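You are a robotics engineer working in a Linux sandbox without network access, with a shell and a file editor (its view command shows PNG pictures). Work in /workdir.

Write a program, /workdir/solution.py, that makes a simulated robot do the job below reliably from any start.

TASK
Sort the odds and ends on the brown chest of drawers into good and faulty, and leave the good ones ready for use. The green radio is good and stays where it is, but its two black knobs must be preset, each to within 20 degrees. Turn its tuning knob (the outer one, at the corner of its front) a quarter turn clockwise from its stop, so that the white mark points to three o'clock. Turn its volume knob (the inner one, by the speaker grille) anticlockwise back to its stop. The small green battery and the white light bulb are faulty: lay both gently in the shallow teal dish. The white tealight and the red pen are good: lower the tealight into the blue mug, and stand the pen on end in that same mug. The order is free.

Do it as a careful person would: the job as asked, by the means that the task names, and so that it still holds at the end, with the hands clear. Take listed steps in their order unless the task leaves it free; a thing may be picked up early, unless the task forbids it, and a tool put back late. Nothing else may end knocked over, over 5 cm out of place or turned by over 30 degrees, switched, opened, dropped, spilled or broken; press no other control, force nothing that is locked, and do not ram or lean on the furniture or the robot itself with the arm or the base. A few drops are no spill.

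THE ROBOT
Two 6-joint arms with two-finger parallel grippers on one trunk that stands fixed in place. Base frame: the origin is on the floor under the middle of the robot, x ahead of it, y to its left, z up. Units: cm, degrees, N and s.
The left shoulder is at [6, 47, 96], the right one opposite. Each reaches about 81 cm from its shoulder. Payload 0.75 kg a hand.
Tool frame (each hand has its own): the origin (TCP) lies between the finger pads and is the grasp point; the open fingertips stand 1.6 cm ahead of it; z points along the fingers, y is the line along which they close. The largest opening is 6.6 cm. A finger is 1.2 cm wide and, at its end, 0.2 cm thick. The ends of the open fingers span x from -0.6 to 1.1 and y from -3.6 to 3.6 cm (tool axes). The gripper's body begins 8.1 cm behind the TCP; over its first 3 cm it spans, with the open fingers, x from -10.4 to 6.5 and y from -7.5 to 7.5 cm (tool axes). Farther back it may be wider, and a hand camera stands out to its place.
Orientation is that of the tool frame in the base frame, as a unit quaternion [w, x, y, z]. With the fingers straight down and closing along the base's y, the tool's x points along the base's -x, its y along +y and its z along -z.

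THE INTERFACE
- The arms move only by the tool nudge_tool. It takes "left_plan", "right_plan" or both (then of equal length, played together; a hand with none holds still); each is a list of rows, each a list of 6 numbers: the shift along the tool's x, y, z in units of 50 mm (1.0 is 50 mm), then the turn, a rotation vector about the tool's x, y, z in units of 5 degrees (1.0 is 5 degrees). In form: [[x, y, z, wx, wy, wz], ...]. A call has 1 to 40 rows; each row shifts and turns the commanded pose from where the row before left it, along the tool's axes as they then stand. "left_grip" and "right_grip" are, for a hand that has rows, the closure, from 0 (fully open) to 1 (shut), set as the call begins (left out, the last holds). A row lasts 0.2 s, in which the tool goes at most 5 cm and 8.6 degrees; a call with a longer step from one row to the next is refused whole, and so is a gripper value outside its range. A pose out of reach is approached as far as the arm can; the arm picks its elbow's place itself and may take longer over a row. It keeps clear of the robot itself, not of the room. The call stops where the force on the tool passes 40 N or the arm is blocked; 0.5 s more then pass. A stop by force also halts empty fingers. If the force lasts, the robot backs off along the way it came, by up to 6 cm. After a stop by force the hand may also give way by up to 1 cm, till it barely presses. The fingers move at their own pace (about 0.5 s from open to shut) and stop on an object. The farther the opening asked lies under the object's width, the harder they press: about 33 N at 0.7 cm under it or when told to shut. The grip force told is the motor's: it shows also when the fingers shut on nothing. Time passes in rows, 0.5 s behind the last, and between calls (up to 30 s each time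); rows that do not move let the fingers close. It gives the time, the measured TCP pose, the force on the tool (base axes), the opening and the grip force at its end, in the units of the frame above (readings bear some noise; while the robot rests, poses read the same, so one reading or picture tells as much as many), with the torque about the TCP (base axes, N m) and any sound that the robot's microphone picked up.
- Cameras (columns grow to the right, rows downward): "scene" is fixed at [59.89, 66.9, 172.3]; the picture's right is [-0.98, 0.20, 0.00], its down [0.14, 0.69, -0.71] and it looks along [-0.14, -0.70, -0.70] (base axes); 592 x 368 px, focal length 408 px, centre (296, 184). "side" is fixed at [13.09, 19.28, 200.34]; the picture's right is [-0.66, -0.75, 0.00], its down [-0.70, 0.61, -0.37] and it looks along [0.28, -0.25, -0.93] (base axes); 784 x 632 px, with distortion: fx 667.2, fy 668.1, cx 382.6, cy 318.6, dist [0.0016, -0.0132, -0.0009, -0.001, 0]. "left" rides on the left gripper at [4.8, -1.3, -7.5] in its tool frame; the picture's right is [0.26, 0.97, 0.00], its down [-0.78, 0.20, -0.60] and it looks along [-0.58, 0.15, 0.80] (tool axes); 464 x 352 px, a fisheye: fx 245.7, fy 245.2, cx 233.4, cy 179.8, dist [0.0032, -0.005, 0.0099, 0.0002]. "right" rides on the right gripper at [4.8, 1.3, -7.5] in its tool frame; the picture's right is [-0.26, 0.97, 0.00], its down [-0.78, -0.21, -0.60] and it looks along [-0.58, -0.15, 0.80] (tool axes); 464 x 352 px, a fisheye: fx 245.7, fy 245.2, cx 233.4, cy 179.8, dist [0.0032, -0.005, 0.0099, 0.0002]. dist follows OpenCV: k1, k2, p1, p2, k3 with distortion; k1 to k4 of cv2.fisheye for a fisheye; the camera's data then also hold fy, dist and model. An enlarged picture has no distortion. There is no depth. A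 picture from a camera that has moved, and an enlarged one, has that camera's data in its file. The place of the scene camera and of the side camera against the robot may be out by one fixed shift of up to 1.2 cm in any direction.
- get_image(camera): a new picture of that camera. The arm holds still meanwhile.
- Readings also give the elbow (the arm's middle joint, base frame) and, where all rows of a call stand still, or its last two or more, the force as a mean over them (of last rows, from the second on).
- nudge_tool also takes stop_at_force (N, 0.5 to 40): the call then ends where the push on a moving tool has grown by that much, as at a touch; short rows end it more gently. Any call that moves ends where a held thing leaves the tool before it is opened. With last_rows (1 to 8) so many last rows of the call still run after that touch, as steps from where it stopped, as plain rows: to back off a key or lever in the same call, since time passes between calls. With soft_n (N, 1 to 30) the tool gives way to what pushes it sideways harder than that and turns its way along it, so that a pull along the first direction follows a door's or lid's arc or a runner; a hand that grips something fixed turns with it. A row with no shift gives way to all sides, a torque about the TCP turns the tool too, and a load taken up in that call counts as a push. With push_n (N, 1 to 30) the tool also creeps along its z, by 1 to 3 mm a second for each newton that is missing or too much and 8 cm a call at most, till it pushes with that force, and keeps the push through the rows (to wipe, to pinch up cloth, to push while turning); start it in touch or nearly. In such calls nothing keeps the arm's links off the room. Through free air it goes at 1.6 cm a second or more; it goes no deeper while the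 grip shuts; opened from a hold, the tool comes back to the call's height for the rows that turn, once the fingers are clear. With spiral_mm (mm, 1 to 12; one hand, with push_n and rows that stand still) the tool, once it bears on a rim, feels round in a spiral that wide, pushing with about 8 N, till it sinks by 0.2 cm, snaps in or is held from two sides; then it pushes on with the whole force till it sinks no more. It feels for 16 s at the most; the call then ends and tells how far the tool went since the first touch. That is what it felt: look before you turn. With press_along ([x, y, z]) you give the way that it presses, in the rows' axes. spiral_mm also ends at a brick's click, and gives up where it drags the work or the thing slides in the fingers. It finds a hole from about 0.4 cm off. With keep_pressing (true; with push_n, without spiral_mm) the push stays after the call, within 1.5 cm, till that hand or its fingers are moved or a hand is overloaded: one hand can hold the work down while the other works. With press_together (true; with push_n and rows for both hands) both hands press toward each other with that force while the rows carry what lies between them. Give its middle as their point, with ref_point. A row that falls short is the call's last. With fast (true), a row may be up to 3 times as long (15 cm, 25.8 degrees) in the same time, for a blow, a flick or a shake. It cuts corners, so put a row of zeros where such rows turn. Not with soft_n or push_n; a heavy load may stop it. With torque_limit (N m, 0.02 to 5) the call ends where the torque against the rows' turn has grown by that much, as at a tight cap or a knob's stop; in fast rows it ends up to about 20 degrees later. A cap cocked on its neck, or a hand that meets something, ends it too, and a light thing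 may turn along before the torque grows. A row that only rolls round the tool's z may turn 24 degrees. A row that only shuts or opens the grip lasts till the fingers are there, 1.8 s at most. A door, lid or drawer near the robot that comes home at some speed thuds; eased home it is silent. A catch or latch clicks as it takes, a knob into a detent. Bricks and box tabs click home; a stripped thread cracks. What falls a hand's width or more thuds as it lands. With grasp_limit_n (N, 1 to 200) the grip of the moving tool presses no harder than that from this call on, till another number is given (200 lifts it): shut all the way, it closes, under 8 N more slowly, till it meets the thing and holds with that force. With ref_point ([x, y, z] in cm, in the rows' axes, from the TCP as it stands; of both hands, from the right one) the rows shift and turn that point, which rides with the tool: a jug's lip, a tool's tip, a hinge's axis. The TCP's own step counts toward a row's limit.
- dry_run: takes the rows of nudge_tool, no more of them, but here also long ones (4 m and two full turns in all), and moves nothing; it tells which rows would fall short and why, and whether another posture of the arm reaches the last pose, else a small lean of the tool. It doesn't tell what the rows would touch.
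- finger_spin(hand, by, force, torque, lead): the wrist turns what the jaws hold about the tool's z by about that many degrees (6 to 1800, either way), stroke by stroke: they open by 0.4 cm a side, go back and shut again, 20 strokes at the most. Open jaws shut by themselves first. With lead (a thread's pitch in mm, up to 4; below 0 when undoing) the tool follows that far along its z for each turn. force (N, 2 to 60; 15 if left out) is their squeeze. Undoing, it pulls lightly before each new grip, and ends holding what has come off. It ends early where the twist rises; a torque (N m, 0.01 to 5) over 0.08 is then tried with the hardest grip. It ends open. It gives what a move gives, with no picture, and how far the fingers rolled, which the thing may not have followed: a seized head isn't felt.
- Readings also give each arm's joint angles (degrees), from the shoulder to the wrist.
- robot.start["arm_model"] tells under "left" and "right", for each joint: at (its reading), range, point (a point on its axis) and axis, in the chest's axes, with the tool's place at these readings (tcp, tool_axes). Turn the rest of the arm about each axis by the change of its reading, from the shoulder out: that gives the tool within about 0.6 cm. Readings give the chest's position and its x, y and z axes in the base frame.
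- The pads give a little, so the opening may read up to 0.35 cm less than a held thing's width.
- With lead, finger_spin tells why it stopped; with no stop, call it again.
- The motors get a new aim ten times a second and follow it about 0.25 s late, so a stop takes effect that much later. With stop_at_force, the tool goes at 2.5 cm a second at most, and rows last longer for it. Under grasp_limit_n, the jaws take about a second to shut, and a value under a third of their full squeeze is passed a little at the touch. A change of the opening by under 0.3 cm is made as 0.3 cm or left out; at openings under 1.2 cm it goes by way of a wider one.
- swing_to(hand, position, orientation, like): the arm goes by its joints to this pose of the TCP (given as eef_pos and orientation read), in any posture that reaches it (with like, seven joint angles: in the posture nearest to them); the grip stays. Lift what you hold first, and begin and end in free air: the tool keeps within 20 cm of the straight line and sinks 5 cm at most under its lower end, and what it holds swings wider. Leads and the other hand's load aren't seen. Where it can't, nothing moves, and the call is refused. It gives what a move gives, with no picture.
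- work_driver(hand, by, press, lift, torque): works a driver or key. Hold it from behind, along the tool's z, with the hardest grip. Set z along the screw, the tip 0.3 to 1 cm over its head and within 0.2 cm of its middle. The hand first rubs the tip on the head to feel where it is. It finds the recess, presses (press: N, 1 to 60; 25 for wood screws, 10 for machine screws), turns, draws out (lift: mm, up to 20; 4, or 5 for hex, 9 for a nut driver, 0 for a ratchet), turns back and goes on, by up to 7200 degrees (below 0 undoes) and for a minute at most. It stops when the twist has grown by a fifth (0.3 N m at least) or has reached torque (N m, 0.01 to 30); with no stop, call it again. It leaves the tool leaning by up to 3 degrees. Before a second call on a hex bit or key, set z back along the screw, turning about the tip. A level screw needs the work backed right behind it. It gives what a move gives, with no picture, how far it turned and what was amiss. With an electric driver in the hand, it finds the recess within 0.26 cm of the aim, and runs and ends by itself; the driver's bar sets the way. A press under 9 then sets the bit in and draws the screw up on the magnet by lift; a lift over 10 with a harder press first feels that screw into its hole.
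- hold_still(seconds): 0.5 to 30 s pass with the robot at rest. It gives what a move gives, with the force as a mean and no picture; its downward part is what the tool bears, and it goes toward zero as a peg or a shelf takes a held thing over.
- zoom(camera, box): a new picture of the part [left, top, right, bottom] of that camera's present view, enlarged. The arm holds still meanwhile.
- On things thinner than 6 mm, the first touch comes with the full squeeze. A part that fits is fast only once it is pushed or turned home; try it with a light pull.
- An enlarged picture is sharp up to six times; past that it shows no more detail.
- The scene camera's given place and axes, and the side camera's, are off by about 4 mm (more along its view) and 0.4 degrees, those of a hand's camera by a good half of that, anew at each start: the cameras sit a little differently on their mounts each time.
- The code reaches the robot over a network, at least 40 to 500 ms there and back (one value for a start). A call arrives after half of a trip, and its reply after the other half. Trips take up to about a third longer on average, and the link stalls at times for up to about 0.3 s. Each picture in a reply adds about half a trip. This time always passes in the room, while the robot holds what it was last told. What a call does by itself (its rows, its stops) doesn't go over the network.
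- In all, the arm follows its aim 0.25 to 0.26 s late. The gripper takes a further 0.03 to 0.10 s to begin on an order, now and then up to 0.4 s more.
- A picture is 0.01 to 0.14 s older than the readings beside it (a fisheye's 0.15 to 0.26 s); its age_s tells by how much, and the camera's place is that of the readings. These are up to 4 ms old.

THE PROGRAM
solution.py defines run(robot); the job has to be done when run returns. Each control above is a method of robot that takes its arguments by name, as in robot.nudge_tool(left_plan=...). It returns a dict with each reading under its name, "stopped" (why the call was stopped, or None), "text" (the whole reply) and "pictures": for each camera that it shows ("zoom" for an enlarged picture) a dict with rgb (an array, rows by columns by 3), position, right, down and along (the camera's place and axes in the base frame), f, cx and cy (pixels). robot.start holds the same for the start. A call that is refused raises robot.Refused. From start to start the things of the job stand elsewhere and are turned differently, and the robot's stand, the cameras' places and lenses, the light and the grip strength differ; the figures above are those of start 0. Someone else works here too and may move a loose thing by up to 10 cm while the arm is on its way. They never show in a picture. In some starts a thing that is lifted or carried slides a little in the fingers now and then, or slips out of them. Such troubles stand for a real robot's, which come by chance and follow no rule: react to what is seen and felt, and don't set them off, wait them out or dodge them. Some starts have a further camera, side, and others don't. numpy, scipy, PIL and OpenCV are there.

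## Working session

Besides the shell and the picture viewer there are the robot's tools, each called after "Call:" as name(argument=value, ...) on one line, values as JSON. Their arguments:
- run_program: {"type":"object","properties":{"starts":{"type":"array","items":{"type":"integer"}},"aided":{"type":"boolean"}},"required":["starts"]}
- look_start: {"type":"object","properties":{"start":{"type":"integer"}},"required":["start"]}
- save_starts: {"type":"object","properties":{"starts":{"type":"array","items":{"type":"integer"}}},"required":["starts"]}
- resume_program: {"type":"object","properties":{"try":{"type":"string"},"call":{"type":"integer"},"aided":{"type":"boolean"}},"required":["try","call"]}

Start 0 reads:
time_s: 0.0
left_eef_pos: [39.72, 47.05, 113.75]
left_orientation: [-0.005, -0.001, 1.0, 0.001]
left_ft_force: [0.4, -0.2, -0.6]
left_moment: [-0.04, 0.02, 0.01]
left_width: 6.6
left_grasp_force: 0.0
left_joint angles: [0.0, -2.1, 0.0, 77.5, -0.1, 105.1, 0.0]
left_elbow: [10.89, 47.02, 126.2]
right_eef_pos: [23.42, -67.53, 113.41]
right_orientation: [-0.01, 0.0, 1.0, 0.011]
right_ft_force: [0.5, 0.6, 0.1]
right_moment: [-0.02, -0.01, 0.02]
right_width: 6.6
right_grasp_force: 0.0
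right_joint angles: [-49.7, -14.4, 0.0, 91.2, -0.1, 104.9, -49.7]
right_elbow: [4.91, -45.71, 126.49]
chest position: [0.01, 0.0, 96.01]
chest axes: [[1.0, 0.0, 0.0], [0.0, 1.0, 0.0], [0.0, 0.0, 1.0]]
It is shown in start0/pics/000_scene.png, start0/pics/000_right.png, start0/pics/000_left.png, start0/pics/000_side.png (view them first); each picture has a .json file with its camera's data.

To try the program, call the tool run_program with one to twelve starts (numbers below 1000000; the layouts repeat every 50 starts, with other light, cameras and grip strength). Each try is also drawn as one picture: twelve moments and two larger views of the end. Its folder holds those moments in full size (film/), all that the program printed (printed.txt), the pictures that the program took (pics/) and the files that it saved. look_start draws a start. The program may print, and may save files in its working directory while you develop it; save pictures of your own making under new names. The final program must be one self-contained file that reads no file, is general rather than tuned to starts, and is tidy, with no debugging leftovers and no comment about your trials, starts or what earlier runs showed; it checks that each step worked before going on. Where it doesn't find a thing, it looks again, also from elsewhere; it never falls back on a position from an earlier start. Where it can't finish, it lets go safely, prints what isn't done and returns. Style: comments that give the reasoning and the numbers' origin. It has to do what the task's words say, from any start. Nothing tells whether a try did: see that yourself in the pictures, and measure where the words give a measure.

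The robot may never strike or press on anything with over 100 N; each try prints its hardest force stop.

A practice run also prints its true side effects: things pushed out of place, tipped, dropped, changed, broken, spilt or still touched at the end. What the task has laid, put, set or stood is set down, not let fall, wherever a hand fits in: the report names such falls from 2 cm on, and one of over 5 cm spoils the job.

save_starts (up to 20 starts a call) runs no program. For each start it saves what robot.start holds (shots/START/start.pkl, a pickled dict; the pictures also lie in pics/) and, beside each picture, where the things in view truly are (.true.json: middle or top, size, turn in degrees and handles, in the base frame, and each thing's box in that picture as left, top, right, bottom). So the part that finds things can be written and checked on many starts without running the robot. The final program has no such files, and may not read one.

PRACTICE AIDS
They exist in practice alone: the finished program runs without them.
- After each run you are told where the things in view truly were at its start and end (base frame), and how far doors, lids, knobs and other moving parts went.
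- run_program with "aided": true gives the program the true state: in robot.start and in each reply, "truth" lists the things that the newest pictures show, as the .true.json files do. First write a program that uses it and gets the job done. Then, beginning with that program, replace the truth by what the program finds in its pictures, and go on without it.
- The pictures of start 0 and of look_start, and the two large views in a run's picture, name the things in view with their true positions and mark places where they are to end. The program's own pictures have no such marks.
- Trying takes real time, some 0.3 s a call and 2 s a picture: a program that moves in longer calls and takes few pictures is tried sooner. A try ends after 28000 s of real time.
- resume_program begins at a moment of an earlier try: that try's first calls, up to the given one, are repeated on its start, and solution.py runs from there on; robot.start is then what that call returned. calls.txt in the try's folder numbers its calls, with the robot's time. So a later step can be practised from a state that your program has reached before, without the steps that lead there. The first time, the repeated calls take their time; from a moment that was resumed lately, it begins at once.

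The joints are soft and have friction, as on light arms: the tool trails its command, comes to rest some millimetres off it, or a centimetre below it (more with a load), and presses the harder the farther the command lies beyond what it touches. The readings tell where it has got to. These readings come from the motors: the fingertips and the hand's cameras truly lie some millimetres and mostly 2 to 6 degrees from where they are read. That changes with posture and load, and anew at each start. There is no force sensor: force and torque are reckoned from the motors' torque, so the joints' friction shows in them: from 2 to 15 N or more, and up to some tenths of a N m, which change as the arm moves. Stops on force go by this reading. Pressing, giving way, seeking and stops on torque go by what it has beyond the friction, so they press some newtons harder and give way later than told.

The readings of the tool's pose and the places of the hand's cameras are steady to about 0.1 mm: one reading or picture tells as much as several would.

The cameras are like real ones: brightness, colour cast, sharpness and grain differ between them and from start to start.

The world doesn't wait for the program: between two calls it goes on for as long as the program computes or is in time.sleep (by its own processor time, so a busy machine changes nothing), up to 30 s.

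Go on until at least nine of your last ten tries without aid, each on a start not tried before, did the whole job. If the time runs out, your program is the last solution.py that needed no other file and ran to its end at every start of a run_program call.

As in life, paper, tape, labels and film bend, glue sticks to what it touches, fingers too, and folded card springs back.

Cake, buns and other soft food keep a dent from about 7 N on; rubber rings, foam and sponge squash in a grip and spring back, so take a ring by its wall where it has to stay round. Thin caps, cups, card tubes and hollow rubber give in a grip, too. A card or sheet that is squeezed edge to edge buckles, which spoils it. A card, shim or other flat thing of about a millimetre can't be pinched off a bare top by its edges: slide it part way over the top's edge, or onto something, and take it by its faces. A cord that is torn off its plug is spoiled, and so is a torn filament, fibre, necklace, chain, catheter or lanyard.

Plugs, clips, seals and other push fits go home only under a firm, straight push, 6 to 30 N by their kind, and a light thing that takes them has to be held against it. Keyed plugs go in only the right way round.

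```bash
cd /workdir; ls -laR . | head -60; cat start0/pics/*.json; nproc; free -g; python3 -V; pip list 2>/dev/null
```

```text
.:
total 16
drwxr-xr-x  4 agent agent 4096 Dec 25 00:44 .
drwxr-xr-x 22 root  root  4096 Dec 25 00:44 ..
drwxr-xr-x  2 agent agent 4096 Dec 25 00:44 pics
drwxr-xr-x  3 agent agent 4096 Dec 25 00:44 start0

./pics:
total 8
drwxr-xr-x 2 agent agent 4096 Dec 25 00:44 .
drwxr-xr-x 4 agent agent 4096 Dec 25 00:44 ..

./start0:
total 12
drwxr-xr-x 3 agent agent 4096 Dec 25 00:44 .
drwxr-xr-x 4 agent agent 4096 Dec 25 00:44 ..
drwxr-xr-x 2 agent agent 4096 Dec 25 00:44 pics

./start0/pics:
total 1404
drwxr-xr-x 2 agent agent   4096 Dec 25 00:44 .
drwxr-xr-x 3 agent agent   4096 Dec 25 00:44 ..
-rw-r--r-- 1 agent agent    271 Jan  1  1970 000_left.json
-rw-r--r-- 1 agent agent 197066 Jan  1  1970 000_left.png
-rw-r--r-- 1 agent agent    272 Jan  1  1970 000_right.json
-rw-r--r-- 1 agent agent 256028 Jan  1  1970 000_right.png
-rw-r--r-- 1 agent agent    194 Jan  1  1970 000_scene.json
-rw-r--r-- 1 agent agent 296495 Jan  1  1970 000_scene.png
-rw-r--r-- 1 agent agent    276 Jan  1  1970 000_side.json
-rw-r--r-- 1 agent agent 653965 Jan  1  1970 000_side.png
{"position": [35.02, 45.72, 121.37], "right": [-0.2577, 0.9662, 0.0042], "down": [0.7806, 0.2056, 0.5901], "along": [0.5693, 0.1554, -0.8073], "f": 245.7, "cx": 233.4, "cy": 179.8, "fy": 245.2, "dist": [0.0032, -0.005, 0.0099, 0.0002], "model": "fisheye", "age_s": 0.174}{"position": [18.84, -66.48, 121.15], "right": [0.2562, 0.9664, 0.0169], "down": [0.7864, -0.2186, 0.5778], "along": [0.5621, -0.1348, -0.816], "f": 245.7, "cx": 233.4, "cy": 179.8, "fy": 245.2, "dist": [0.0032, -0.005, 0.0099, 0.0002], "model": "fisheye", "age_s": 0.212}{"position": [59.89, 66.9, 172.3], "right": [-0.9796, 0.2012, 0.0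], "down": [0.1414, 0.6887, -0.7111], "along": [-0.1431, -0.6966, -0.7031], "f": 407.7, "cx": 296.0, "cy": 184.0, "age_s": 0.024}{"position": [13.09, 19.28, 200.34], "right": [-0.6566, -0.7542, 0.0], "down": [-0.6997, 0.6091, -0.3733], "along": [0.2815, -0.2451, -0.9277], "f": 667.2, "cx": 382.6, "cy": 318.6, "fy": 668.1, "dist": [0.0016, -0.0132, -0.0009, -0.001, 0], "model": "radial", "age_s": 0.036}2
               total        used        free      shared  buff/cache   available
Mem:               3           0           3           0           0           3
Swap:              0           0           0
Python 3.13.15
```

View /workdir/start0/pics/000_scene.png

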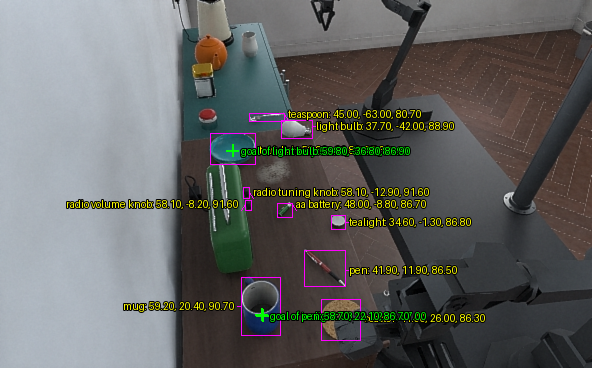

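View /workdir/start0/pics/000_side.png

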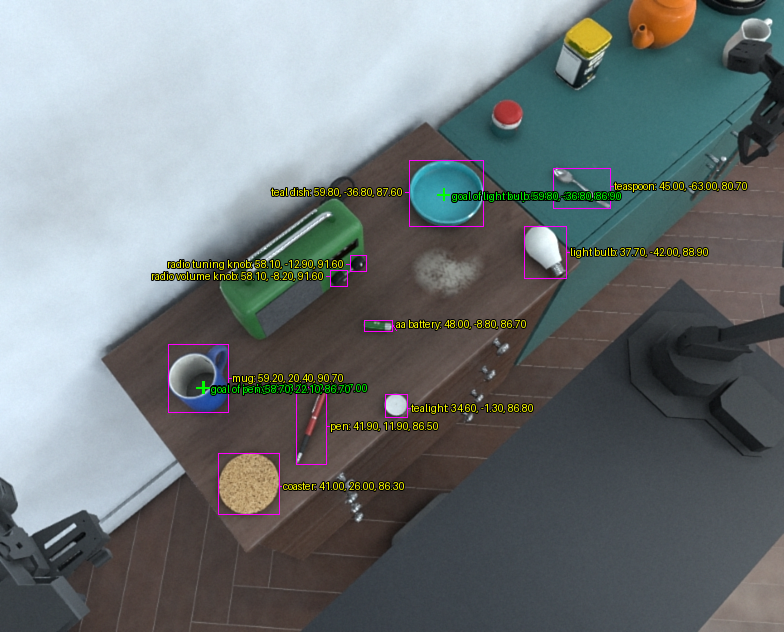

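View /workdir/start0/pics/000_left.png

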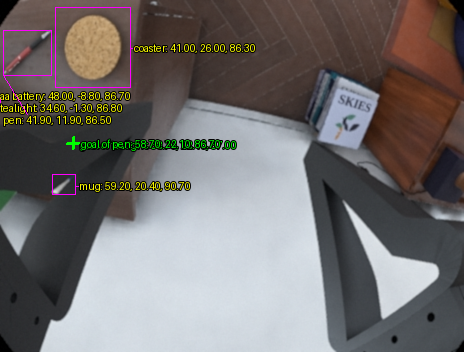

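View /workdir/start0/pics/000_right.png

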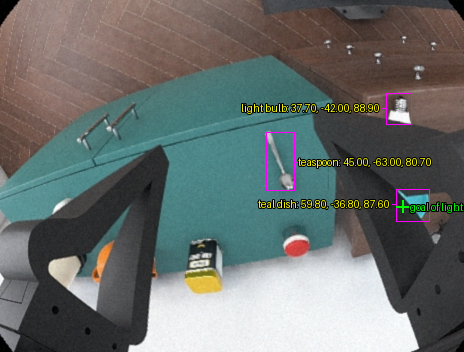

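Call:
save_starts(starts=[0,1,2,3,4,5,6,7,8,9,10,11,12,13,14,15,16,17,18,19])

```text
shots/0: start.pkl, pics/000_scene.true.json, pics/000_right.true.json, pics/000_left.true.json, pics/000_side.true.json
shots/1: start.pkl, pics/000_scene.true.json, pics/000_right.true.json, pics/000_left.true.json, pics/000_side.true.json
shots/2: start.pkl, pics/000_scene.true.json, pics/000_right.true.json, pics/000_left.true.json, pics/000_side.true.json
shots/3: start.pkl, pics/000_scene.true.json, pics/000_right.true.json, pics/000_left.true.json, pics/000_side.true.json
shots/4: start.pkl, pics/000_scene.true.json, pics/000_right.true.json, pics/000_left.true.json, pics/000_side.true.json
shots/5: start.pkl, pics/000_scene.true.json, pics/000_right.true.json, pics/000_left.true.json, pics/000_side.true.json
shots/6: start.pkl, pics/000_scene.true.json, pics/000_right.true.json, pics/000_left.true.json, pics/000_side.true.json
shots/7: start.pkl, pics/000_scene.true.json, pics/000_right.true.json, pics/000_left.true.json, pics/000_side.true.json
shots/8: start.pkl, pics/000_scene.true.json, pics/000_right.true.json, pics/000_left.true.json, pics/000_side.true.json
shots/9: start.pkl, pics/000_scene.true.json, pics/000_right.true.json, pics/000_left.true.json, pics/000_side.true.json
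shots/10: start.pkl, pics/000_scene.true.json, pics/000_right.true.json, pics/000_left.true.json, pics/000_side.true.json
shots/11: start.pkl, pics/000_scene.true.json, pics/000_right.true.json, pics/000_left.true.json, pics/000_side.true.json
shots/12: start.pkl, pics/000_scene.true.json, pics/000_right.true.json, pics/000_left.true.json, pics/000_side.true.json
shots/13: start.pkl, pics/000_scene.true.json, pics/000_right.true.json, pics/000_left.true.json, pics/000_side.true.json
shots/14: start.pkl, pics/000_scene.true.json, pics/000_right.true.json, pics/000_left.true.json, pics/000_side.true.json
shots/15: start.pkl, pics/000_scene.true.json, pics/000_right.true.json, pics/000_left.true.json, pics/000_side.true.json
shots/16: start.pkl, pics/000_scene.true.json, pics/000_right.true.json, pics/000_left.true.json, pics/000_side.true.json
shots/17: start.pkl, pics/000_scene.true.json, pics/000_right.true.json, pics/000_left.true.json, pics/000_side.true.json
shots/18: start.pkl, pics/000_scene.true.json, pics/000_right.true.json, pics/000_left.true.json, pics/000_side.true.json
shots/19: start.pkl, pics/000_scene.true.json, pics/000_right.true.json, pics/000_left.true.json, pics/000_side.true.json
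```

```bash
cd /workdir; ls; ls shots/0 shots/0/pics; cat shots/0/pics/*side*.true.json; python3 -c "
import cv2, numpy, scipy, PIL; print(cv2.__version__, numpy.__version__, scipy.__version__, PIL.__version__)"; python3 -c "import torch"; python3 -c "import sklearn"; python3 -c "import matplotlib"; which gcc g++ cc
```

```text
pics
shots
start0
shots/0:
pics
start.pkl

shots/0/pics:
000_left.json
000_left.png
000_left.true.json
000_right.json
000_right.png
000_right.true.json
000_scene.json
000_scene.png
000_scene.true.json
000_side.json
000_side.png
000_side.true.json
{"time_s": 0.0, "things": [{"name": "radio tuning knob", "centre": [58.1, -12.9, 91.6], "handles": [[57.9, -12.9, 91.6]], "moves": "turns", "axis": [1.0, 0.0, 0.0], "pivot": [58.9, -12.9, 91.6], "now": 0.0, "shut_open": [0.0, 270.0], "box": [350, 255, 366, 271]}, {"name": "radio volume knob", "centre": [58.1, -8.2, 91.6], "handles": [[57.9, -8.2, 91.6]], "moves": "turns", "axis": [1.0, 0.0, 0.0], "pivot": [58.9, -8.2, 91.6], "now": 90.0, "shut_open": [0.0, 270.0], "box": [330, 270, 347, 286]}, {"name": "aa battery", "centre": [48.0, -8.8, 86.7], "size": [5.0, 1.4, 1.5], "yaw": 43.0, "tilt": 0, "foot_top_z": [86.0, 87.4], "box": [364, 320, 392, 331]}, {"name": "teal dish", "centre": [59.8, -36.8, 87.6], "size": [14.4, 14.0, 3.1], "yaw": -151.0, "tilt": 0, "foot_top_z": [86.0, 89.1], "box": [409, 160, 483, 226]}, {"name": "light bulb", "centre": [37.7, -42.0, 88.9], "size": [10.5, 5.8, 5.8], "yaw": -11.0, "tilt": 0, "foot_top_z": [86.0, 91.8], "box": [524, 226, 566, 278]}, {"name": "tealight", "centre": [34.6, -1.3, 86.8], "size": [3.8, 3.8, 1.7], "yaw": -85.0, "tilt": 0, "foot_top_z": [86.0, 87.7], "box": [385, 394, 407, 417]}, {"name": "mug", "centre": [59.2, 20.4, 90.7], "size": [11.6, 7.8, 9.5], "yaw":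 -72.0, "tilt": 0, "foot_top_z": [86.0, 95.5], "handles": [[60.9, 15.3, 91.5]], "box": [168, 344, 228, 412]}, {"name": "pen", "centre": [41.9, 11.9, 86.5], "size": [14.2, 1.2, 1.0], "yaw": 121.0, "tilt": 0, "foot_top_z": [86.0, 87.0], "box": [296, 387, 326, 464]}, {"name": "mug", "top": [58.7, 22.1, 86.7], "size": [5.1, 5.1], "yaw": -72.0}, {"name": "coaster", "centre": [41.0, 26.0, 86.3], "size": [10.0, 10.0, 0.6], "yaw": 0.0, "tilt": 0, "foot_top_z": [86.0, 86.6], "box": [218, 453, 279, 514]}, {"name": "teaspoon", "centre": [45.0, -63.0, 80.7], "size": [14.0, 2.9, 1.4], "yaw": 10.0, "tilt": 0, "foot_top_z": [80.0, 81.4], "handles": [[43.1, -63.3, 80.7]], "box": [553, 168, 610, 208]}]}4.12.0 2.3.5 1.16.1 12.3.0Traceback (most recent call last):
  File "<string>", line 1, in <module>
    import torch
ModuleNotFoundError: No module named 'torch'
Traceback (most recent call last):
  File "<string>", line 1, in <module>
    import sklearn
ModuleNotFoundError: No module named 'sklearn'
Traceback (most recent call last):
  File "<string>", line 1, in <module>
    import matplotlib
ModuleNotFoundError: No module named 'matplotlib'
which: no gcc in (/usr/local/sbin:/usr/local/bin:/usr/sbin:/usr/bin:/sbin:/bin)
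which: no g++ in (/usr/local/sbin:/usr/local/bin:/usr/sbin:/usr/bin:/sbin:/bin)
which: no cc in (/usr/local/sbin:/usr/local/bin:/usr/sbin:/usr/bin:/sbin:/bin)
```

```bash
cd /workdir; cat > dump.py <<'E'
import json,glob,pickle,sys,os
import numpy as np
for s in sorted(map(int,os.listdir('shots'))):
    st=pickle.load(open(f'shots/{s}/start.pkl','rb'))
    th={}
    for f in glob.glob(f'shots/{s}/pics/*.true.json'):
        for t in json.load(open(f))['things']:
            if 'centre' in t: th[t['name']]=t
    print('==',s,list(st['pictures']),st['left_eef_pos'],st['right_eef_pos'],st['chest position'], [np.round(st['pictures'][c]['position']).tolist() for c in ('scene','side') if c in st['pictures']])
    for n,t in sorted(th.items()):
        print('   ',n,t['centre'],t.get('size',''),t.get('yaw',''),t.get('axis',''),t.get('now',''),t.get('foot_top_z',''))
E
python3 -c "
import pickle
st=pickle.load(open('shots/0/start.pkl','rb'))
for k,v in st.items():
    if k!='pictures': print(k,repr(v))
print({k:(v if k!='rgb' else v.shape) for k,v in st['pictures']['left'].items()})
"; python3 dump.py
```

```text
stopped None
text 'time_s: 0.0\nleft_eef_pos: [39.72, 47.05, 113.75]\nleft_orientation: [-0.005, -0.001, 1.0, 0.001]\nleft_ft_force: [0.4, -0.2, -0.6]\nleft_moment: [-0.04, 0.02, 0.01]\nleft_width: 6.6\nleft_grasp_force: 0.0\nleft_joint angles: [0.0, -2.1, 0.0, 77.5, -0.1, 105.1, 0.0]\nleft_elbow: [10.89, 47.02, 126.2]\nright_eef_pos: [23.42, -67.53, 113.41]\nright_orientation: [-0.01, 0.0, 1.0, 0.011]\nright_ft_force: [0.5, 0.6, 0.1]\nright_moment: [-0.02, -0.01, 0.02]\nright_width: 6.6\nright_grasp_force: 0.0\nright_joint angles: [-49.7, -14.4, 0.0, 91.2, -0.1, 104.9, -49.7]\nright_elbow: [4.91, -45.71, 126.49]\nchest position: [0.01, 0.0, 96.01]\nchest axes: [[1.0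, 0.0, 0.0], [0.0, 1.0, 0.0], [0.0, 0.0, 1.0]]'
time_s 0.0
left_eef_pos [39.72, 47.05, 113.75]
left_orientation [-0.005, -0.001, 1.0, 0.001]
left_ft_force [0.4, -0.2, -0.6]
left_moment [-0.04, 0.02, 0.01]
left_width 6.6
left_grasp_force 0.0
left_joint angles [0.0, -2.1, 0.0, 77.5, -0.1, 105.1, 0.0]
left_elbow [10.89, 47.02, 126.2]
right_eef_pos [23.42, -67.53, 113.41]
right_orientation [-0.01, 0.0, 1.0, 0.011]
right_ft_force [0.5, 0.6, 0.1]
right_moment [-0.02, -0.01, 0.02]
right_width 6.6
right_grasp_force 0.0
right_joint angles [-49.7, -14.4, 0.0, 91.2, -0.1, 104.9, -49.7]
right_elbow [4.91, -45.71, 126.49]
chest position [0.01, 0.0, 96.01]
chest axes [[1.0, 0.0, 0.0], [0.0, 1.0, 0.0], [0.0, 0.0, 1.0]]
arm_model {'left': {'at': [0.01, -2.06, 0.0, 77.54, -0.1, 105.13, -0.01], 'range': [[-175.0, 175.0], [-104.0, 70.0], [0.0, 0.0], [2.0, 178.0], [-175.0, 175.0], [-105.0, 126.0], [-175.0, 175.0]], 'point': [[6.0, 47.0, -4.81], [6.0, 47.0, 0.0], [6.0, 47.0, 0.0], [10.87, 47.0, 30.19], [30.24, 47.0, 35.21], [39.92, 47.0, 37.72], [39.81, 47.01, 27.24]], 'axis': [[0.0, 0.0, -1.0], [0.0001, 1.0, 0.0], [0.0, 0.0, 0.0], [0.0001, 1.0, 0.0], [-0.9681, 0.0001, -0.2507], [-0.0003, 1.0, 0.0016], [0.0106, -0.0016, 0.9999]], 'slides': [False, False, False, False, False, False, False], 'tcp': [39.71, 47.03, 17.74], 'tool_axes': [[-1.0, -0.0009, 0.0098], [-0.0009, 1.0, 0.0016], [-0.0098, 0.0016, -1.0]]}, 'right': {'at': [-49.66, -14.43, 0.0, 91.23, -0.07, 104.9, -49.68], 'range': [[-175.0, 175.0], [-104.0, 70.0], [0.0, 0.0], [2.0, 178.0], [-175.0, 175.0], [-105.0, 126.0], [-175.0, 175.0]], 'point': [[6.0, -47.0, -4.8], [6.0, -47.0, 0.0], [6.0, -47.0, 0.0], [4.89, -45.7, 30.54], [17.5, -60.54, 35.1], [23.8, -67.96, 37.39], [23.59, -67.73, 26.92]], 'axis': [[0.0, 0.0, 1.0], [0.7622, 0.6473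, 0.0], [0.0, 0.0, 0.0], [0.7622, 0.6473, 0.0], [0.6302, -0.7421, 0.2283], [0.7624, 0.6471, -0.0011], [-0.0201, 0.022, -0.9996]], 'slides': [False, False, False, False, False, False, False], 'tcp': [23.41, -67.52, 17.42], 'tool_axes': [[-0.9998, 0.0005, 0.0193], [0.0009, 0.9998, 0.022], [-0.0193, 0.022, -0.9996]]}}
{'position': array([ 35.02,  45.72, 121.37]), 'right': array([-0.2577,  0.9662,  0.0042]), 'down': array([0.7806, 0.2056, 0.5901]), 'along': array([ 0.5693,  0.1554, -0.8073]), 'f': 245.7, 'cx': 233.4, 'cy': 179.8, 'fy': 245.2, 'dist': array([ 0.0032, -0.005 ,  0.0099,  0.0002]), 'model': 'fisheye', 'age_s': 0.174, 'rgb': (352, 464, 3)}
== 0 ['scene', 'right', 'left', 'side'] [39.72, 47.05, 113.75] [23.42, -67.53, 113.41] [0.01, 0.0, 96.01] [[60.0, 67.0, 172.0], [13.0, 19.0, 200.0]]
    aa battery [48.0, -8.8, 86.7] [5.0, 1.4, 1.5] 43.0   [86.0, 87.4]
    coaster [41.0, 26.0, 86.3] [10.0, 10.0, 0.6] 0.0   [86.0, 86.6]
    light bulb [37.7, -42.0, 88.9] [10.5, 5.8, 5.8] -11.0   [86.0, 91.8]
    mug [59.2, 20.4, 90.7] [11.6, 7.8, 9.5] -72.0   [86.0, 95.5]
    pen [41.9, 11.9, 86.5] [14.2, 1.2, 1.0] 121.0   [86.0, 87.0]
    radio tuning knob [58.1, -12.9, 91.6]   [1.0, 0.0, 0.0] 0.0 
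    radio volume knob [58.1, -8.2, 91.6]   [1.0, 0.0, 0.0] 90.0 
    teal dish [59.8, -36.8, 87.6] [14.4, 14.0, 3.1] -151.0   [86.0, 89.1]
    tealight [34.6, -1.3, 86.8] [3.8, 3.8, 1.7] -85.0   [86.0, 87.7]
    teaspoon [45.0, -63.0, 80.7] [14.0, 2.9, 1.4] 10.0   [80.0, 81.4]
== 1 ['scene', 'right', 'left', 'side'] [26.05, 12.92, 116.61] [27.97, -7.88, 114.05] [-0.0, -0.01, 96.0] [[60.0, 67.0, 194.0], [56.0, -5.0, 217.0]]
    aa battery [41.3, 0.9, 86.7] [5.0, 1.4, 1.5] 63.0   [86.0, 87.4]
    coaster [36.0, 41.0, 86.3] [10.0, 10.0, 0.6] 0.0   [86.0, 86.6]
    light bulb [32.6, -17.4, 88.9] [10.5, 5.8, 5.8] 148.0   [86.0, 91.8]
    mug [40.0, 26.5, 90.7] [11.6, 7.8, 9.5] -16.0   [86.0, 95.5]
    pen [35.6, 12.1, 86.5] [14.2, 1.2, 1.0] 136.0   [86.0, 87.0]
    radio [58.2, 12.0, 95.6] [26.0, 8.6, 19.2] -90.0   [86.0, 105.2]
    radio tuning knob [53.1, 2.1, 91.6]   [1.0, 0.0, 0.0] 0.0 
    radio volume knob [53.1, 6.8, 91.6]   [1.0, 0.0, 0.0] 90.0 
    teal dish [50.7, -22.4, 87.6] [14.4, 14.0, 3.1] -97.0   [86.0, 89.1]
    tealight [34.1, 0.6, 86.8] [3.8, 3.8, 1.7] -9.0   [86.0, 87.7]
== 2 ['scene', 'right', 'left', 'side'] [25.99, 12.9, 114.16] [27.43, -63.26, 113.18] [-0.01, 0.01, 96.03] [[13.0, -74.0, 182.0], [62.0, -19.0, 205.0]]
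    aa battery [38.3, 0.5, 86.7] [5.0, 1.4, 1.5] -168.0   [86.0, 87.4]
    coaster [41.0, 36.0, 86.3] [10.0, 10.0, 0.6] 0.0   [86.0, 86.6]
    light bulb [37.5, -20.4, 88.9] [10.5, 5.8, 5.8] 169.0   [86.0, 91.8]
    mug [64.9, 30.3, 90.7] [11.6, 7.8, 9.5] -37.0   [86.0, 95.5]
    pen [44.3, 23.6, 86.5] [14.2, 1.2, 1.0] 166.0   [86.0, 87.0]
    radio [63.2, 7.0, 95.6] [26.0, 8.6, 19.2] -90.0   [86.0, 105.2]
    radio tuning knob [58.1, -2.9, 91.6]   [1.0, 0.0, 0.0] 0.0 
    radio volume knob [58.1, 1.8, 91.6]   [1.0, 0.0, 0.0] 90.0 
    teal dish [61.2, -26.4, 87.6] [14.4, 14.0, 3.1] 70.0   [86.0, 89.1]
    tealight [40.2, 15.2, 86.8] [3.8, 3.8, 1.7] -44.0   [86.0, 87.7]
    teaspoon [45.0, -53.0, 80.7] [14.0, 2.9, 1.4] 10.0   [80.0, 81.4]
== 3 ['scene', 'right', 'left', 'side'] [27.57, 9.04, 114.08] [25.75, -13.33, 114.15] [0.0, -0.01, 95.99] [[40.0, 44.0, 167.0], [43.0, -17.0, 186.0]]
    aa battery [40.8, -11.0, 86.7] [5.0, 1.4, 1.5] 136.0   [86.0, 87.4]
    coaster [36.0, 31.0, 86.3] [10.0, 10.0, 0.6] 0.0   [86.0, 86.6]
    light bulb [36.8, -35.2, 88.9] [10.5, 5.8, 5.8] 96.0   [86.0, 91.8]
    mug [46.7, 17.3, 90.7] [11.6, 7.8, 9.5] -83.0   [86.0, 95.5]
    pen [37.2, 10.2, 86.5] [14.2, 1.2, 1.0] -111.0   [86.0, 87.0]
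    radio [58.2, 2.0, 95.6] [26.0, 8.6, 19.2] -90.0   [86.0, 105.2]
    radio tuning knob [53.1, -7.9, 91.6]   [1.0, 0.0, 0.0] 0.0 
    radio volume knob [53.1, -3.2, 91.6]   [1.0, 0.0, 0.0] 90.0 
    teal dish [59.1, -26.4, 87.6] [14.4, 14.0, 3.1] -15.0   [86.0, 89.1]
    tealight [39.2, -2.7, 86.8] [3.8, 3.8, 1.7] 77.0   [86.0, 87.7]
== 4 ['scene', 'right', 'left', 'side'] [28.22, 6.85, 114.05] [26.13, -12.52, 114.11] [-0.01, -0.01, 95.99] [[54.0, 85.0, 181.0], [55.0, -36.0, 182.0]]
    aa battery [53.7, -12.2, 86.7] [5.0, 1.4, 1.5] -144.0   [86.0, 87.4]
    coaster [41.0, 31.0, 86.3] [10.0, 10.0, 0.6] 0.0   [86.0, 86.6]
    light bulb [39.9, -32.5, 88.9] [10.5, 5.8, 5.8] 163.0   [86.0, 91.8]
    mug [58.0, 20.9, 90.7] [11.6, 7.8, 9.5] -176.0   [86.0, 95.5]
    pen [44.9, 16.9, 86.5] [14.2, 1.2, 1.0] 41.0   [86.0, 87.0]
    radio [63.2, 2.0, 95.6] [26.0, 8.6, 19.2] -90.0   [86.0, 105.2]
    radio tuning knob [58.1, -7.9, 91.6]   [1.0, 0.0, 0.0] 0.0 
    radio volume knob [58.1, -3.2, 91.6]   [1.0, 0.0, 0.0] 90.0 
    teal dish [60.0, -28.6, 87.6] [14.4, 14.0, 3.1] 104.0   [86.0, 89.1]
    tealight [39.6, -10.1, 86.8] [3.8, 3.8, 1.7] -148.0   [86.0, 87.7]
== 5 ['scene', 'right', 'left', 'side'] [27.62, 8.96, 114.13] [26.5, -11.75, 114.17] [-0.02, 0.0, 96.01] [[27.0, 45.0, 172.0], [51.0, -13.0, 188.0]]
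    aa battery [45.3, -10.7, 86.7] [5.0, 1.4, 1.5] -39.0   [86.0, 87.4]
    coaster [36.0, 31.0, 86.3] [10.0, 10.0, 0.6] 0.0   [86.0, 86.6]
    light bulb [36.1, -35.0, 88.9] [10.5, 5.8, 5.8] 83.0   [86.0, 91.8]
    mug [49.8, 24.8, 90.7] [11.6, 7.8, 9.5] 88.0   [86.0, 95.5]
    pen [39.0, 15.2, 86.5] [14.2, 1.2, 1.0] 0.0   [86.0, 87.0]
    radio [58.2, 2.0, 95.6] [26.0, 8.6, 19.2] -90.0   [86.0, 105.2]
    radio tuning knob [53.1, -7.9, 91.6]   [1.0, 0.0, 0.0] 0.0 
    radio volume knob [53.1, -3.2, 91.6]   [1.0, 0.0, 0.0] 90.0 
    teal dish [56.7, -29.8, 87.6] [14.4, 14.0, 3.1] -63.0   [86.0, 89.1]
    tealight [41.2, 6.7, 86.8] [3.8, 3.8, 1.7] 44.0   [86.0, 87.7]
    top chest drawer [42.9, -2.0, 73.2]   [-1.0, 0.0, 0.0] 0.0 
== 6 ['scene', 'right', 'left', 'side'] [27.32, 9.96, 114.09] [26.78, -11.16, 114.1] [-0.0, -0.0, 96.0] [[54.0, 49.0, 175.0], [42.0, -9.0, 191.0]]
    aa battery [44.2, -7.0, 86.7] [5.0, 1.4, 1.5] -43.0   [86.0, 87.4]
    coaster [36.0, 31.0, 86.3] [10.0, 10.0, 0.6] 0.0   [86.0, 86.6]
    light bulb [35.0, -26.3, 88.9] [10.5, 5.8, 5.8] -39.0   [86.0, 91.8]
    mug [50.1, 32.9, 90.7] [11.6, 7.8, 9.5] -167.0   [86.0, 95.5]
    pen [36.0, 4.7, 86.5] [14.2, 1.2, 1.0] -3.0   [86.0, 87.0]
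    radio [58.2, 2.0, 95.6] [26.0, 8.6, 19.2] -90.0   [86.0, 105.2]
    radio tuning knob [53.1, -7.9, 91.6]   [1.0, 0.0, 0.0] 0.0 
    radio volume knob [53.1, -3.2, 91.6]   [1.0, 0.0, 0.0] 90.0 
    teal dish [62.8, -29.4, 87.6] [14.4, 14.0, 3.1] -18.0   [86.0, 89.1]
    tealight [48.6, 1.8, 86.8] [3.8, 3.8, 1.7] 166.0   [86.0, 87.7]
    top chest drawer [42.9, -2.0, 73.2]   [-1.0, 0.0, 0.0] 0.0 
== 7 ['scene', 'right', 'left', 'side'] [26.24, 12.47, 114.16] [27.35, -9.56, 114.09] [-0.01, -0.0, 96.0] [[43.0, -61.0, 170.0], [55.0, 26.0, 187.0]]
    aa battery [34.4, -23.9, 86.7] [5.0, 1.4, 1.5] 16.0   [86.0, 87.4]
    coaster [36.0, 36.0, 86.3] [10.0, 10.0, 0.6] 0.0   [86.0, 86.6]
    light bulb [33.4, -33.3, 88.9] [10.5, 5.8, 5.8] -25.0   [86.0, 91.8]
    mug [48.3, 28.5, 90.7] [11.6, 7.8, 9.5] -114.0   [86.0, 95.5]
    pen [43.8, 13.9, 86.5] [14.2, 1.2, 1.0] 0.0   [86.0, 87.0]
    radio [58.2, 7.0, 95.6] [26.0, 8.6, 19.2] -90.0   [86.0, 105.2]
    radio tuning knob [53.1, -2.9, 91.6]   [1.0, 0.0, 0.0] 0.0 
    radio volume knob [53.1, 1.8, 91.6]   [1.0, 0.0, 0.0] 90.0 
    teal dish [56.1, -21.3, 87.6] [14.4, 14.0, 3.1] 132.0   [86.0, 89.1]
    tealight [39.1, 6.9, 86.8] [3.8, 3.8, 1.7] 162.0   [86.0, 87.7]
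    top chest drawer [42.9, 3.0, 73.2]   [-1.0, 0.0, 0.0] 0.0 
== 8 ['scene', 'right', 'left', 'side'] [27.31, 9.81, 114.17] [25.31, -65.67, 113.38] [0.01, 0.01, 96.0] [[47.0, 59.0, 170.0], [48.0, -12.0, 203.0]]
    aa battery [46.4, -6.9, 86.7] [5.0, 1.4, 1.5] 53.0   [86.0, 87.4]
    coaster [36.0, 31.0, 86.3] [10.0, 10.0, 0.6] 0.0   [86.0, 86.6]
    light bulb [33.3, -35.5, 88.9] [10.5, 5.8, 5.8] 5.0   [86.0, 91.8]
    mug [51.1, 29.3, 90.7] [11.6, 7.8, 9.5] 134.0   [86.0, 95.5]
    pen [48.2, 18.7, 86.5] [14.2, 1.2, 1.0] -170.0   [86.0, 87.0]
    radio [58.2, 2.0, 95.6] [26.0, 8.6, 19.2] -90.0   [86.0, 105.2]
    radio tuning knob [53.1, -7.9, 91.6]   [1.0, 0.0, 0.0] 0.0 
    radio volume knob [53.1, -3.2, 91.6]   [1.0, 0.0, 0.0] 90.0 
    teal dish [56.3, -29.8, 87.6] [14.4, 14.0, 3.1] -83.0   [86.0, 89.1]
    tealight [34.9, -0.9, 86.8] [3.8, 3.8, 1.7] -164.0   [86.0, 87.7]
    teaspoon [40.0, -58.0, 80.7] [14.0, 2.9, 1.4] 10.0   [80.0, 81.4]
== 9 ['scene', 'right', 'left', 'side'] [27.66, 8.77, 114.08] [25.68, -13.49, 114.13] [0.01, -0.01, 96.0] [[19.0, 59.0, 156.0], [64.0, -30.0, 182.0]]
    aa battery [36.3, -14.4, 86.7] [5.0, 1.4, 1.5] -92.0   [86.0, 87.4]
    coaster [41.0, 31.0, 86.3] [10.0, 10.0, 0.6] 0.0   [86.0, 86.6]
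    light bulb [52.2, -25.3, 88.9] [10.5, 5.8, 5.8] -73.0   [86.0, 91.8]
    mug [56.5, 29.1, 90.7] [11.6, 7.8, 9.5] 117.0   [86.0, 95.5]
    pen [37.9, 21.1, 86.5] [14.2, 1.2, 1.0] 154.0   [86.0, 87.0]
    radio [63.2, 2.0, 95.6] [26.0, 8.6, 19.2] -90.0   [86.0, 105.2]
    radio tuning knob [58.1, -7.9, 91.6]   [1.0, 0.0, 0.0] 0.0 
    radio volume knob [58.1, -3.2, 91.6]   [1.0, 0.0, 0.0] 90.0 
    teal dish [65.2, -30.0, 87.6] [14.4, 14.0, 3.1] -93.0   [86.0, 89.1]
    tealight [34.7, -0.9, 86.8] [3.8, 3.8, 1.7] 36.0   [86.0, 87.7]
== 10 ['scene', 'right', 'left', 'side'] [27.69, 8.72, 114.01] [30.69, -17.77, 114.16] [-0.01, -0.01, 96.01] [[47.0, 92.0, 182.0], [50.0, 30.0, 186.0]]
    aa battery [29.8, -13.1, 86.7] [5.0, 1.4, 1.5] -52.0   [86.0, 87.4]
    coaster [36.0, 31.0, 86.3] [10.0, 10.0, 0.6] 0.0   [86.0, 86.6]
    light bulb [38.8, -37.4, 88.9] [10.5, 5.8, 5.8] -146.0   [86.0, 91.8]
    mug [54.3, 27.4, 90.7] [11.6, 7.8, 9.5] -36.0   [86.0, 95.5]
    pen [33.6, 13.3, 86.5] [14.2, 1.2, 1.0] -50.0   [86.0, 87.0]
    radio [58.2, 2.0, 95.6] [26.0, 8.6, 19.2] -90.0   [86.0, 105.2]
    radio cord [66.9, -13.0, 90.1]     
    radio plug [67.0, -13.0, 88.1] [3.6, 4.0, 4.3] 0.0   [86.0, 90.3]
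    radio tuning knob [53.1, -7.9, 91.6]   [1.0, 0.0, 0.0] 0.0 
    radio volume knob [53.1, -3.2, 91.6]   [1.0, 0.0, 0.0] 90.0 
    teal dish [56.4, -31.4, 87.6] [14.4, 14.0, 3.1] 11.0   [86.0, 89.1]
    tealight [37.4, -4.4, 86.8] [3.8, 3.8, 1.7] -121.0   [86.0, 87.7]
== 11 ['scene', 'right', 'left', 'side'] [27.47, 9.49, 114.05] [31.03, -17.13, 114.13] [0.01, -0.0, 96.02] [[34.0, 58.0, 158.0], [48.0, 31.0, 219.0]]
    aa battery [47.2, -16.1, 86.7] [5.0, 1.4, 1.5] 59.0   [86.0, 87.4]
    coaster [36.0, 26.0, 86.3] [10.0, 10.0, 0.6] 0.0   [86.0, 86.6]
    light bulb [36.4, -18.7, 88.9] [10.5, 5.8, 5.8] -158.0   [86.0, 91.8]
    mug [55.6, 17.8, 90.7] [11.6, 7.8, 9.5] -100.0   [86.0, 95.5]
    pen [43.1, 3.7, 86.5] [14.2, 1.2, 1.0] -60.0   [86.0, 87.0]
    radio [58.2, -3.0, 95.6] [26.0, 8.6, 19.2] -90.0   [86.0, 105.2]
    radio cord [66.9, -18.0, 90.1]     
    radio plug [67.0, -18.0, 88.1] [3.6, 4.0, 4.3] 0.0   [86.0, 90.3]
    radio tuning knob [53.1, -12.9, 91.6]   [1.0, 0.0, 0.0] 0.0 
    radio volume knob [53.1, -8.2, 91.6]   [1.0, 0.0, 0.0] 90.0 
    teal dish [55.2, -38.8, 87.6] [14.4, 14.0, 3.1] 70.0   [86.0, 89.1]
    tealight [41.2, -7.6, 86.8] [3.8, 3.8, 1.7] 34.0   [86.0, 87.7]
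    top chest drawer [42.9, -7.0, 73.2]   [-1.0, 0.0, 0.0] 0.0 
== 12 ['scene', 'right', 'left', 'side'] [27.42, 9.69, 114.13] [26.02, -12.77, 114.13] [-0.0, 0.0, 95.99] [[38.0, 87.0, 191.0], [46.0, -11.0, 196.0]]
    aa battery [37.2, -20.6, 86.7] [5.0, 1.4, 1.5] -168.0   [86.0, 87.4]
    coaster [36.0, 31.0, 86.3] [10.0, 10.0, 0.6] 0.0   [86.0, 86.6]
    light bulb [35.9, -36.5, 88.9] [10.5, 5.8, 5.8] 91.0   [86.0, 91.8]
    mug [61.9, 26.3, 90.7] [11.6, 7.8, 9.5] 30.0   [86.0, 95.5]
    pen [32.7, 14.2, 86.5] [14.2, 1.2, 1.0] -101.0   [86.0, 87.0]
    radio [58.2, 2.0, 95.6] [26.0, 8.6, 19.2] -90.0   [86.0, 105.2]
    radio tuning knob [53.1, -7.9, 91.6]   [1.0, 0.0, 0.0] 0.0 
    radio volume knob [53.1, -3.2, 91.6]   [1.0, 0.0, 0.0] 90.0 
    teal dish [61.3, -30.8, 87.6] [14.4, 14.0, 3.1] 3.0   [86.0, 89.1]
    tealight [46.1, -4.1, 86.8] [3.8, 3.8, 1.7] -176.0   [86.0, 87.7]
== 13 ['scene', 'right', 'left', 'side'] [39.67, 47.03, 113.7] [25.7, -13.46, 114.14] [0.03, -0.01, 96.0] [[53.0, -65.0, 164.0], [42.0, -9.0, 195.0]]
    aa battery [36.9, -22.4, 86.7] [5.0, 1.4, 1.5] 71.0   [86.0, 87.4]
    coaster [36.0, 31.0, 86.3] [10.0, 10.0, 0.6] 0.0   [86.0, 86.6]
    light bulb [32.0, -35.8, 88.9] [10.5, 5.8, 5.8] -12.0   [86.0, 91.8]
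    mug [39.2, 15.8, 90.7] [11.6, 7.8, 9.5] 5.0   [86.0, 95.5]
    pen [44.6, 4.2, 86.5] [14.2, 1.2, 1.0] -130.0   [86.0, 87.0]
    radio [58.2, 2.0, 95.6] [26.0, 8.6, 19.2] -90.0   [86.0, 105.2]
    radio tuning knob [53.1, -7.9, 91.6]   [1.0, 0.0, 0.0] 0.0 
    radio volume knob [53.1, -3.2, 91.6]   [1.0, 0.0, 0.0] 90.0 
    teal dish [57.7, -30.4, 87.6] [14.4, 14.0, 3.1] 137.0   [86.0, 89.1]
    tealight [33.3, 2.6, 86.8] [3.8, 3.8, 1.7] -82.0   [86.0, 87.7]
== 14 ['scene', 'right', 'left', 'side'] [27.95, 8.02, 114.11] [31.09, -17.03, 114.16] [0.01, 0.0, 95.99] [[37.0, 52.0, 168.0], [60.0, -7.0, 190.0]]
    aa battery [46.6, -9.7, 86.7] [5.0, 1.4, 1.5] -100.0   [86.0, 87.4]
    coaster [41.0, 26.0, 86.3] [10.0, 10.0, 0.6] 0.0   [86.0, 86.6]
    light bulb [47.6, -30.8, 88.9] [10.5, 5.8, 5.8] -70.0   [86.0, 91.8]
    mug [56.4, 27.4, 90.7] [11.6, 7.8, 9.5] 62.0   [86.0, 95.5]
    pen [40.4, 11.5, 86.5] [14.2, 1.2, 1.0] 62.0   [86.0, 87.0]
    radio [63.2, -3.0, 95.6] [26.0, 8.6, 19.2] -90.0   [86.0, 105.2]
    radio tuning knob [58.1, -12.9, 91.6]   [1.0, 0.0, 0.0] 0.0 
    radio volume knob [58.1, -8.2, 91.6]   [1.0, 0.0, 0.0] 90.0 
    teal dish [66.3, -34.5, 87.6] [14.4, 14.0, 3.1] 138.0   [86.0, 89.1]
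    tealight [35.0, 0.8, 86.8] [3.8, 3.8, 1.7] 173.0   [86.0, 87.7]
== 15 ['scene', 'right', 'left', 'side'] [27.31, 9.94, 114.09] [30.9, -17.38, 114.14] [-0.0, -0.01, 96.0] [[49.0, 122.0, 210.0], [34.0, 3.0, 194.0]]
    aa battery [47.7, -7.8, 86.7] [5.0, 1.4, 1.5] -67.0   [86.0, 87.4]
    coaster [36.0, 31.0, 86.3] [10.0, 10.0, 0.6] 0.0   [86.0, 86.6]
    light bulb [32.6, -36.1, 88.9] [10.5, 5.8, 5.8] -76.0   [86.0, 91.8]
    mug [51.1, 27.6, 90.7] [11.6, 7.8, 9.5] -111.0   [86.0, 95.5]
    pen [48.3, 9.4, 86.5] [14.2, 1.2, 1.0] 123.0   [86.0, 87.0]
    radio [58.2, 2.0, 95.6] [26.0, 8.6, 19.2] -90.0   [86.0, 105.2]
    radio cord [66.9, -13.0, 90.1]     
    radio plug [67.0, -13.0, 88.1] [3.6, 4.0, 4.3] 0.0   [86.0, 90.3]
    radio tuning knob [53.1, -7.9, 91.6]   [1.0, 0.0, 0.0] 0.0 
    radio volume knob [53.1, -3.2, 91.6]   [1.0, 0.0, 0.0] 90.0 
    teal dish [47.8, -33.6, 87.6] [14.4, 14.0, 3.1] 86.0   [86.0, 89.1]
    tealight [34.7, 18.3, 86.8] [3.8, 3.8, 1.7] -153.0   [86.0, 87.7]
== 16 ['scene', 'right', 'left', 'side'] [27.89, 8.19, 114.1] [30.9, -17.15, 114.16] [0.01, -0.0, 96.0] [[48.0, 51.0, 163.0], [43.0, -27.0, 185.0]]
    aa battery [46.0, -9.8, 86.7] [5.0, 1.4, 1.5] -26.0   [86.0, 87.4]
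    coaster [41.0, 31.0, 86.3] [10.0, 10.0, 0.6] 0.0   [86.0, 86.6]
    light bulb [49.5, -36.4, 88.9] [10.5, 5.8, 5.8] 21.0   [86.0, 91.8]
    mug [63.6, 21.0, 90.7] [11.6, 7.8, 9.5] -9.0   [86.0, 95.5]
    pen [50.9, 7.1, 86.5] [14.2, 1.2, 1.0] 88.0   [86.0, 87.0]
    radio [63.2, 2.0, 95.6] [26.0, 8.6, 19.2] -90.0   [86.0, 105.2]
    radio tuning knob [58.1, -7.9, 91.6]   [1.0, 0.0, 0.0] 0.0 
    radio volume knob [58.1, -3.2, 91.6]   [1.0, 0.0, 0.0] 90.0 
    teal dish [67.3, -27.4, 87.6] [14.4, 14.0, 3.1] -76.0   [86.0, 89.1]
    tealight [40.3, 6.5, 86.8] [3.8, 3.8, 1.7] -111.0   [86.0, 87.7]
== 17 ['scene', 'right', 'left', 'side'] [27.29, 9.95, 114.15] [30.35, -18.31, 114.24] [0.02, -0.0, 95.98] [[49.0, 42.0, 176.0], [42.0, -11.0, 229.0]]
    aa battery [30.9, -12.1, 86.7] [5.0, 1.4, 1.5] -94.0   [86.0, 87.4]
    coaster [36.0, 26.0, 86.3] [10.0, 10.0, 0.6] 0.0   [86.0, 86.6]
    light bulb [32.8, -32.0, 88.9] [10.5, 5.8, 5.8] 169.0   [86.0, 91.8]
    mug [54.3, 20.0, 90.7] [11.6, 7.8, 9.5] -57.0   [86.0, 95.5]
    pen [33.2, 16.1, 86.5] [14.2, 1.2, 1.0] -12.0   [86.0, 87.0]
    radio [58.2, -3.0, 95.6] [26.0, 8.6, 19.2] -90.0   [86.0, 105.2]
    radio cord [66.9, -18.0, 90.1]     
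    radio tuning knob [53.1, -12.9, 91.6]   [1.0, 0.0, 0.0] 0.0 
    radio volume knob [53.1, -8.2, 91.6]   [1.0, 0.0, 0.0] 90.0 
    teal dish [51.0, -36.5, 87.6] [14.4, 14.0, 3.1] -65.0   [86.0, 89.1]
    tealight [42.4, -1.7, 86.8] [3.8, 3.8, 1.7] 152.0   [86.0, 87.7]
    top chest drawer [42.9, -7.0, 73.2]   [-1.0, 0.0, 0.0] 0.0 
== 18 ['scene', 'right', 'left', 'side'] [28.21, 7.03, 114.08] [29.45, -19.7, 114.27] [-0.0, 0.0, 96.0] [[44.0, 66.0, 153.0], [62.0, 6.0, 191.0]]
    aa battery [39.2, -13.0, 86.7] [5.0, 1.4, 1.5] 62.0   [86.0, 87.4]
    coaster [41.0, 26.0, 86.3] [10.0, 10.0, 0.6] 0.0   [86.0, 86.6]
    light bulb [36.2, -26.9, 88.9] [10.5, 5.8, 5.8] -109.0   [86.0, 91.8]
    mug [63.8, 18.8, 90.7] [11.6, 7.8, 9.5] -132.0   [86.0, 95.5]
    pen [44.6, -4.5, 86.5] [14.2, 1.2, 1.0] -90.0   [86.0, 87.0]
    radio [63.2, -3.0, 95.6] [26.0, 8.6, 19.2] -90.0   [86.0, 105.2]
    radio tuning knob [58.1, -12.9, 91.6]   [1.0, 0.0, 0.0] 0.0 
    radio volume knob [58.1, -8.2, 91.6]   [1.0, 0.0, 0.0] 90.0 
    teal dish [61.5, -37.0, 87.6] [14.4, 14.0, 3.1] -105.0   [86.0, 89.1]
    tealight [44.5, 11.1, 86.8] [3.8, 3.8, 1.7] -54.0   [86.0, 87.7]
== 19 ['scene', 'right', 'left', 'side'] [28.17, 7.21, 114.05] [24.22, -66.84, 113.33] [-0.0, 0.01, 95.99] [[57.0, 74.0, 199.0], [27.0, -18.0, 200.0]]
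    aa battery [30.8, -9.4, 86.7] [5.0, 1.4, 1.5] 95.0   [86.0, 87.4]
    coaster [36.0, 26.0, 86.3] [10.0, 10.0, 0.6] 0.0   [86.0, 86.6]
    light bulb [39.1, -38.1, 88.9] [10.5, 5.8, 5.8] -157.0   [86.0, 91.8]
    mug [49.2, 26.8, 90.7] [11.6, 7.8, 9.5] 96.0   [86.0, 95.5]
    pen [34.1, 13.6, 86.5] [14.2, 1.2, 1.0] -5.0   [86.0, 87.0]
    radio [58.2, -3.0, 95.6] [26.0, 8.6, 19.2] -90.0   [86.0, 105.2]
    radio tuning knob [53.1, -12.9, 91.6]   [1.0, 0.0, 0.0] 0.0 
    radio volume knob [53.1, -8.2, 91.6]   [1.0, 0.0, 0.0] 90.0 
    teal dish [58.1, -32.0, 87.6] [14.4, 14.0, 3.1] 160.0   [86.0, 89.1]
    tealight [34.5, 3.1, 86.8] [3.8, 3.8, 1.7] -72.0   [86.0, 87.7]
    teaspoon [40.0, -63.0, 80.7] [14.0, 2.9, 1.4] 10.0   [80.0, 81.4]
```

```bash
cd /workdir; cat > mont.py <<'E'
import cv2,numpy as np,sys
def mont(files,cols,w=None,labels=None):
    ims=[cv2.imread(f) if isinstance(f,str) else f for f in files]
    if w: ims=[cv2.resize(i,(w,int(i.shape[0]*w/i.shape[1])),interpolation=cv2.INTER_AREA if w<i.shape[1] else cv2.INTER_CUBIC) for i in ims]
    H=max(i.shape[0] for i in ims);W=max(i.shape[1] for i in ims)
    rows=(len(ims)+cols-1)//cols
    out=np.zeros((rows*H,cols*W,3),np.uint8)
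    for k,i in enumerate(ims):
        r,c=divmod(k,cols); out[r*H:r*H+i.shape[0],c*W:c*W+i.shape[1]]=i
        l=labels[k] if labels else (files[k][-28:] if isinstance(files[k],str) else str(k))
        cv2.putText(out,str(l),(c*W+3,r*H+12),0,0.4,(0,255,255),1)
    return out
if __name__=='__main__':
    cv2.imwrite(sys.argv[1],mont(sys.argv[4:],int(sys.argv[2]),int(sys.argv[3]) or None))
E
mkdir -p v; python3 mont.py v/a.png 3 592 shots/{1,2,3,4,5,6,7,8,9,10,11,12}/pics/000_scene.png;  python3 mont.py v/b.png 3 620 shots/{1,2,3,4,5,6,7,8,9}/pics/000_side.png; python3 mont.py v/c.png 4 464 shots/{1,2,3,4,5,6}/pics/000_{left,right}.png
```

```text
(no output)
```

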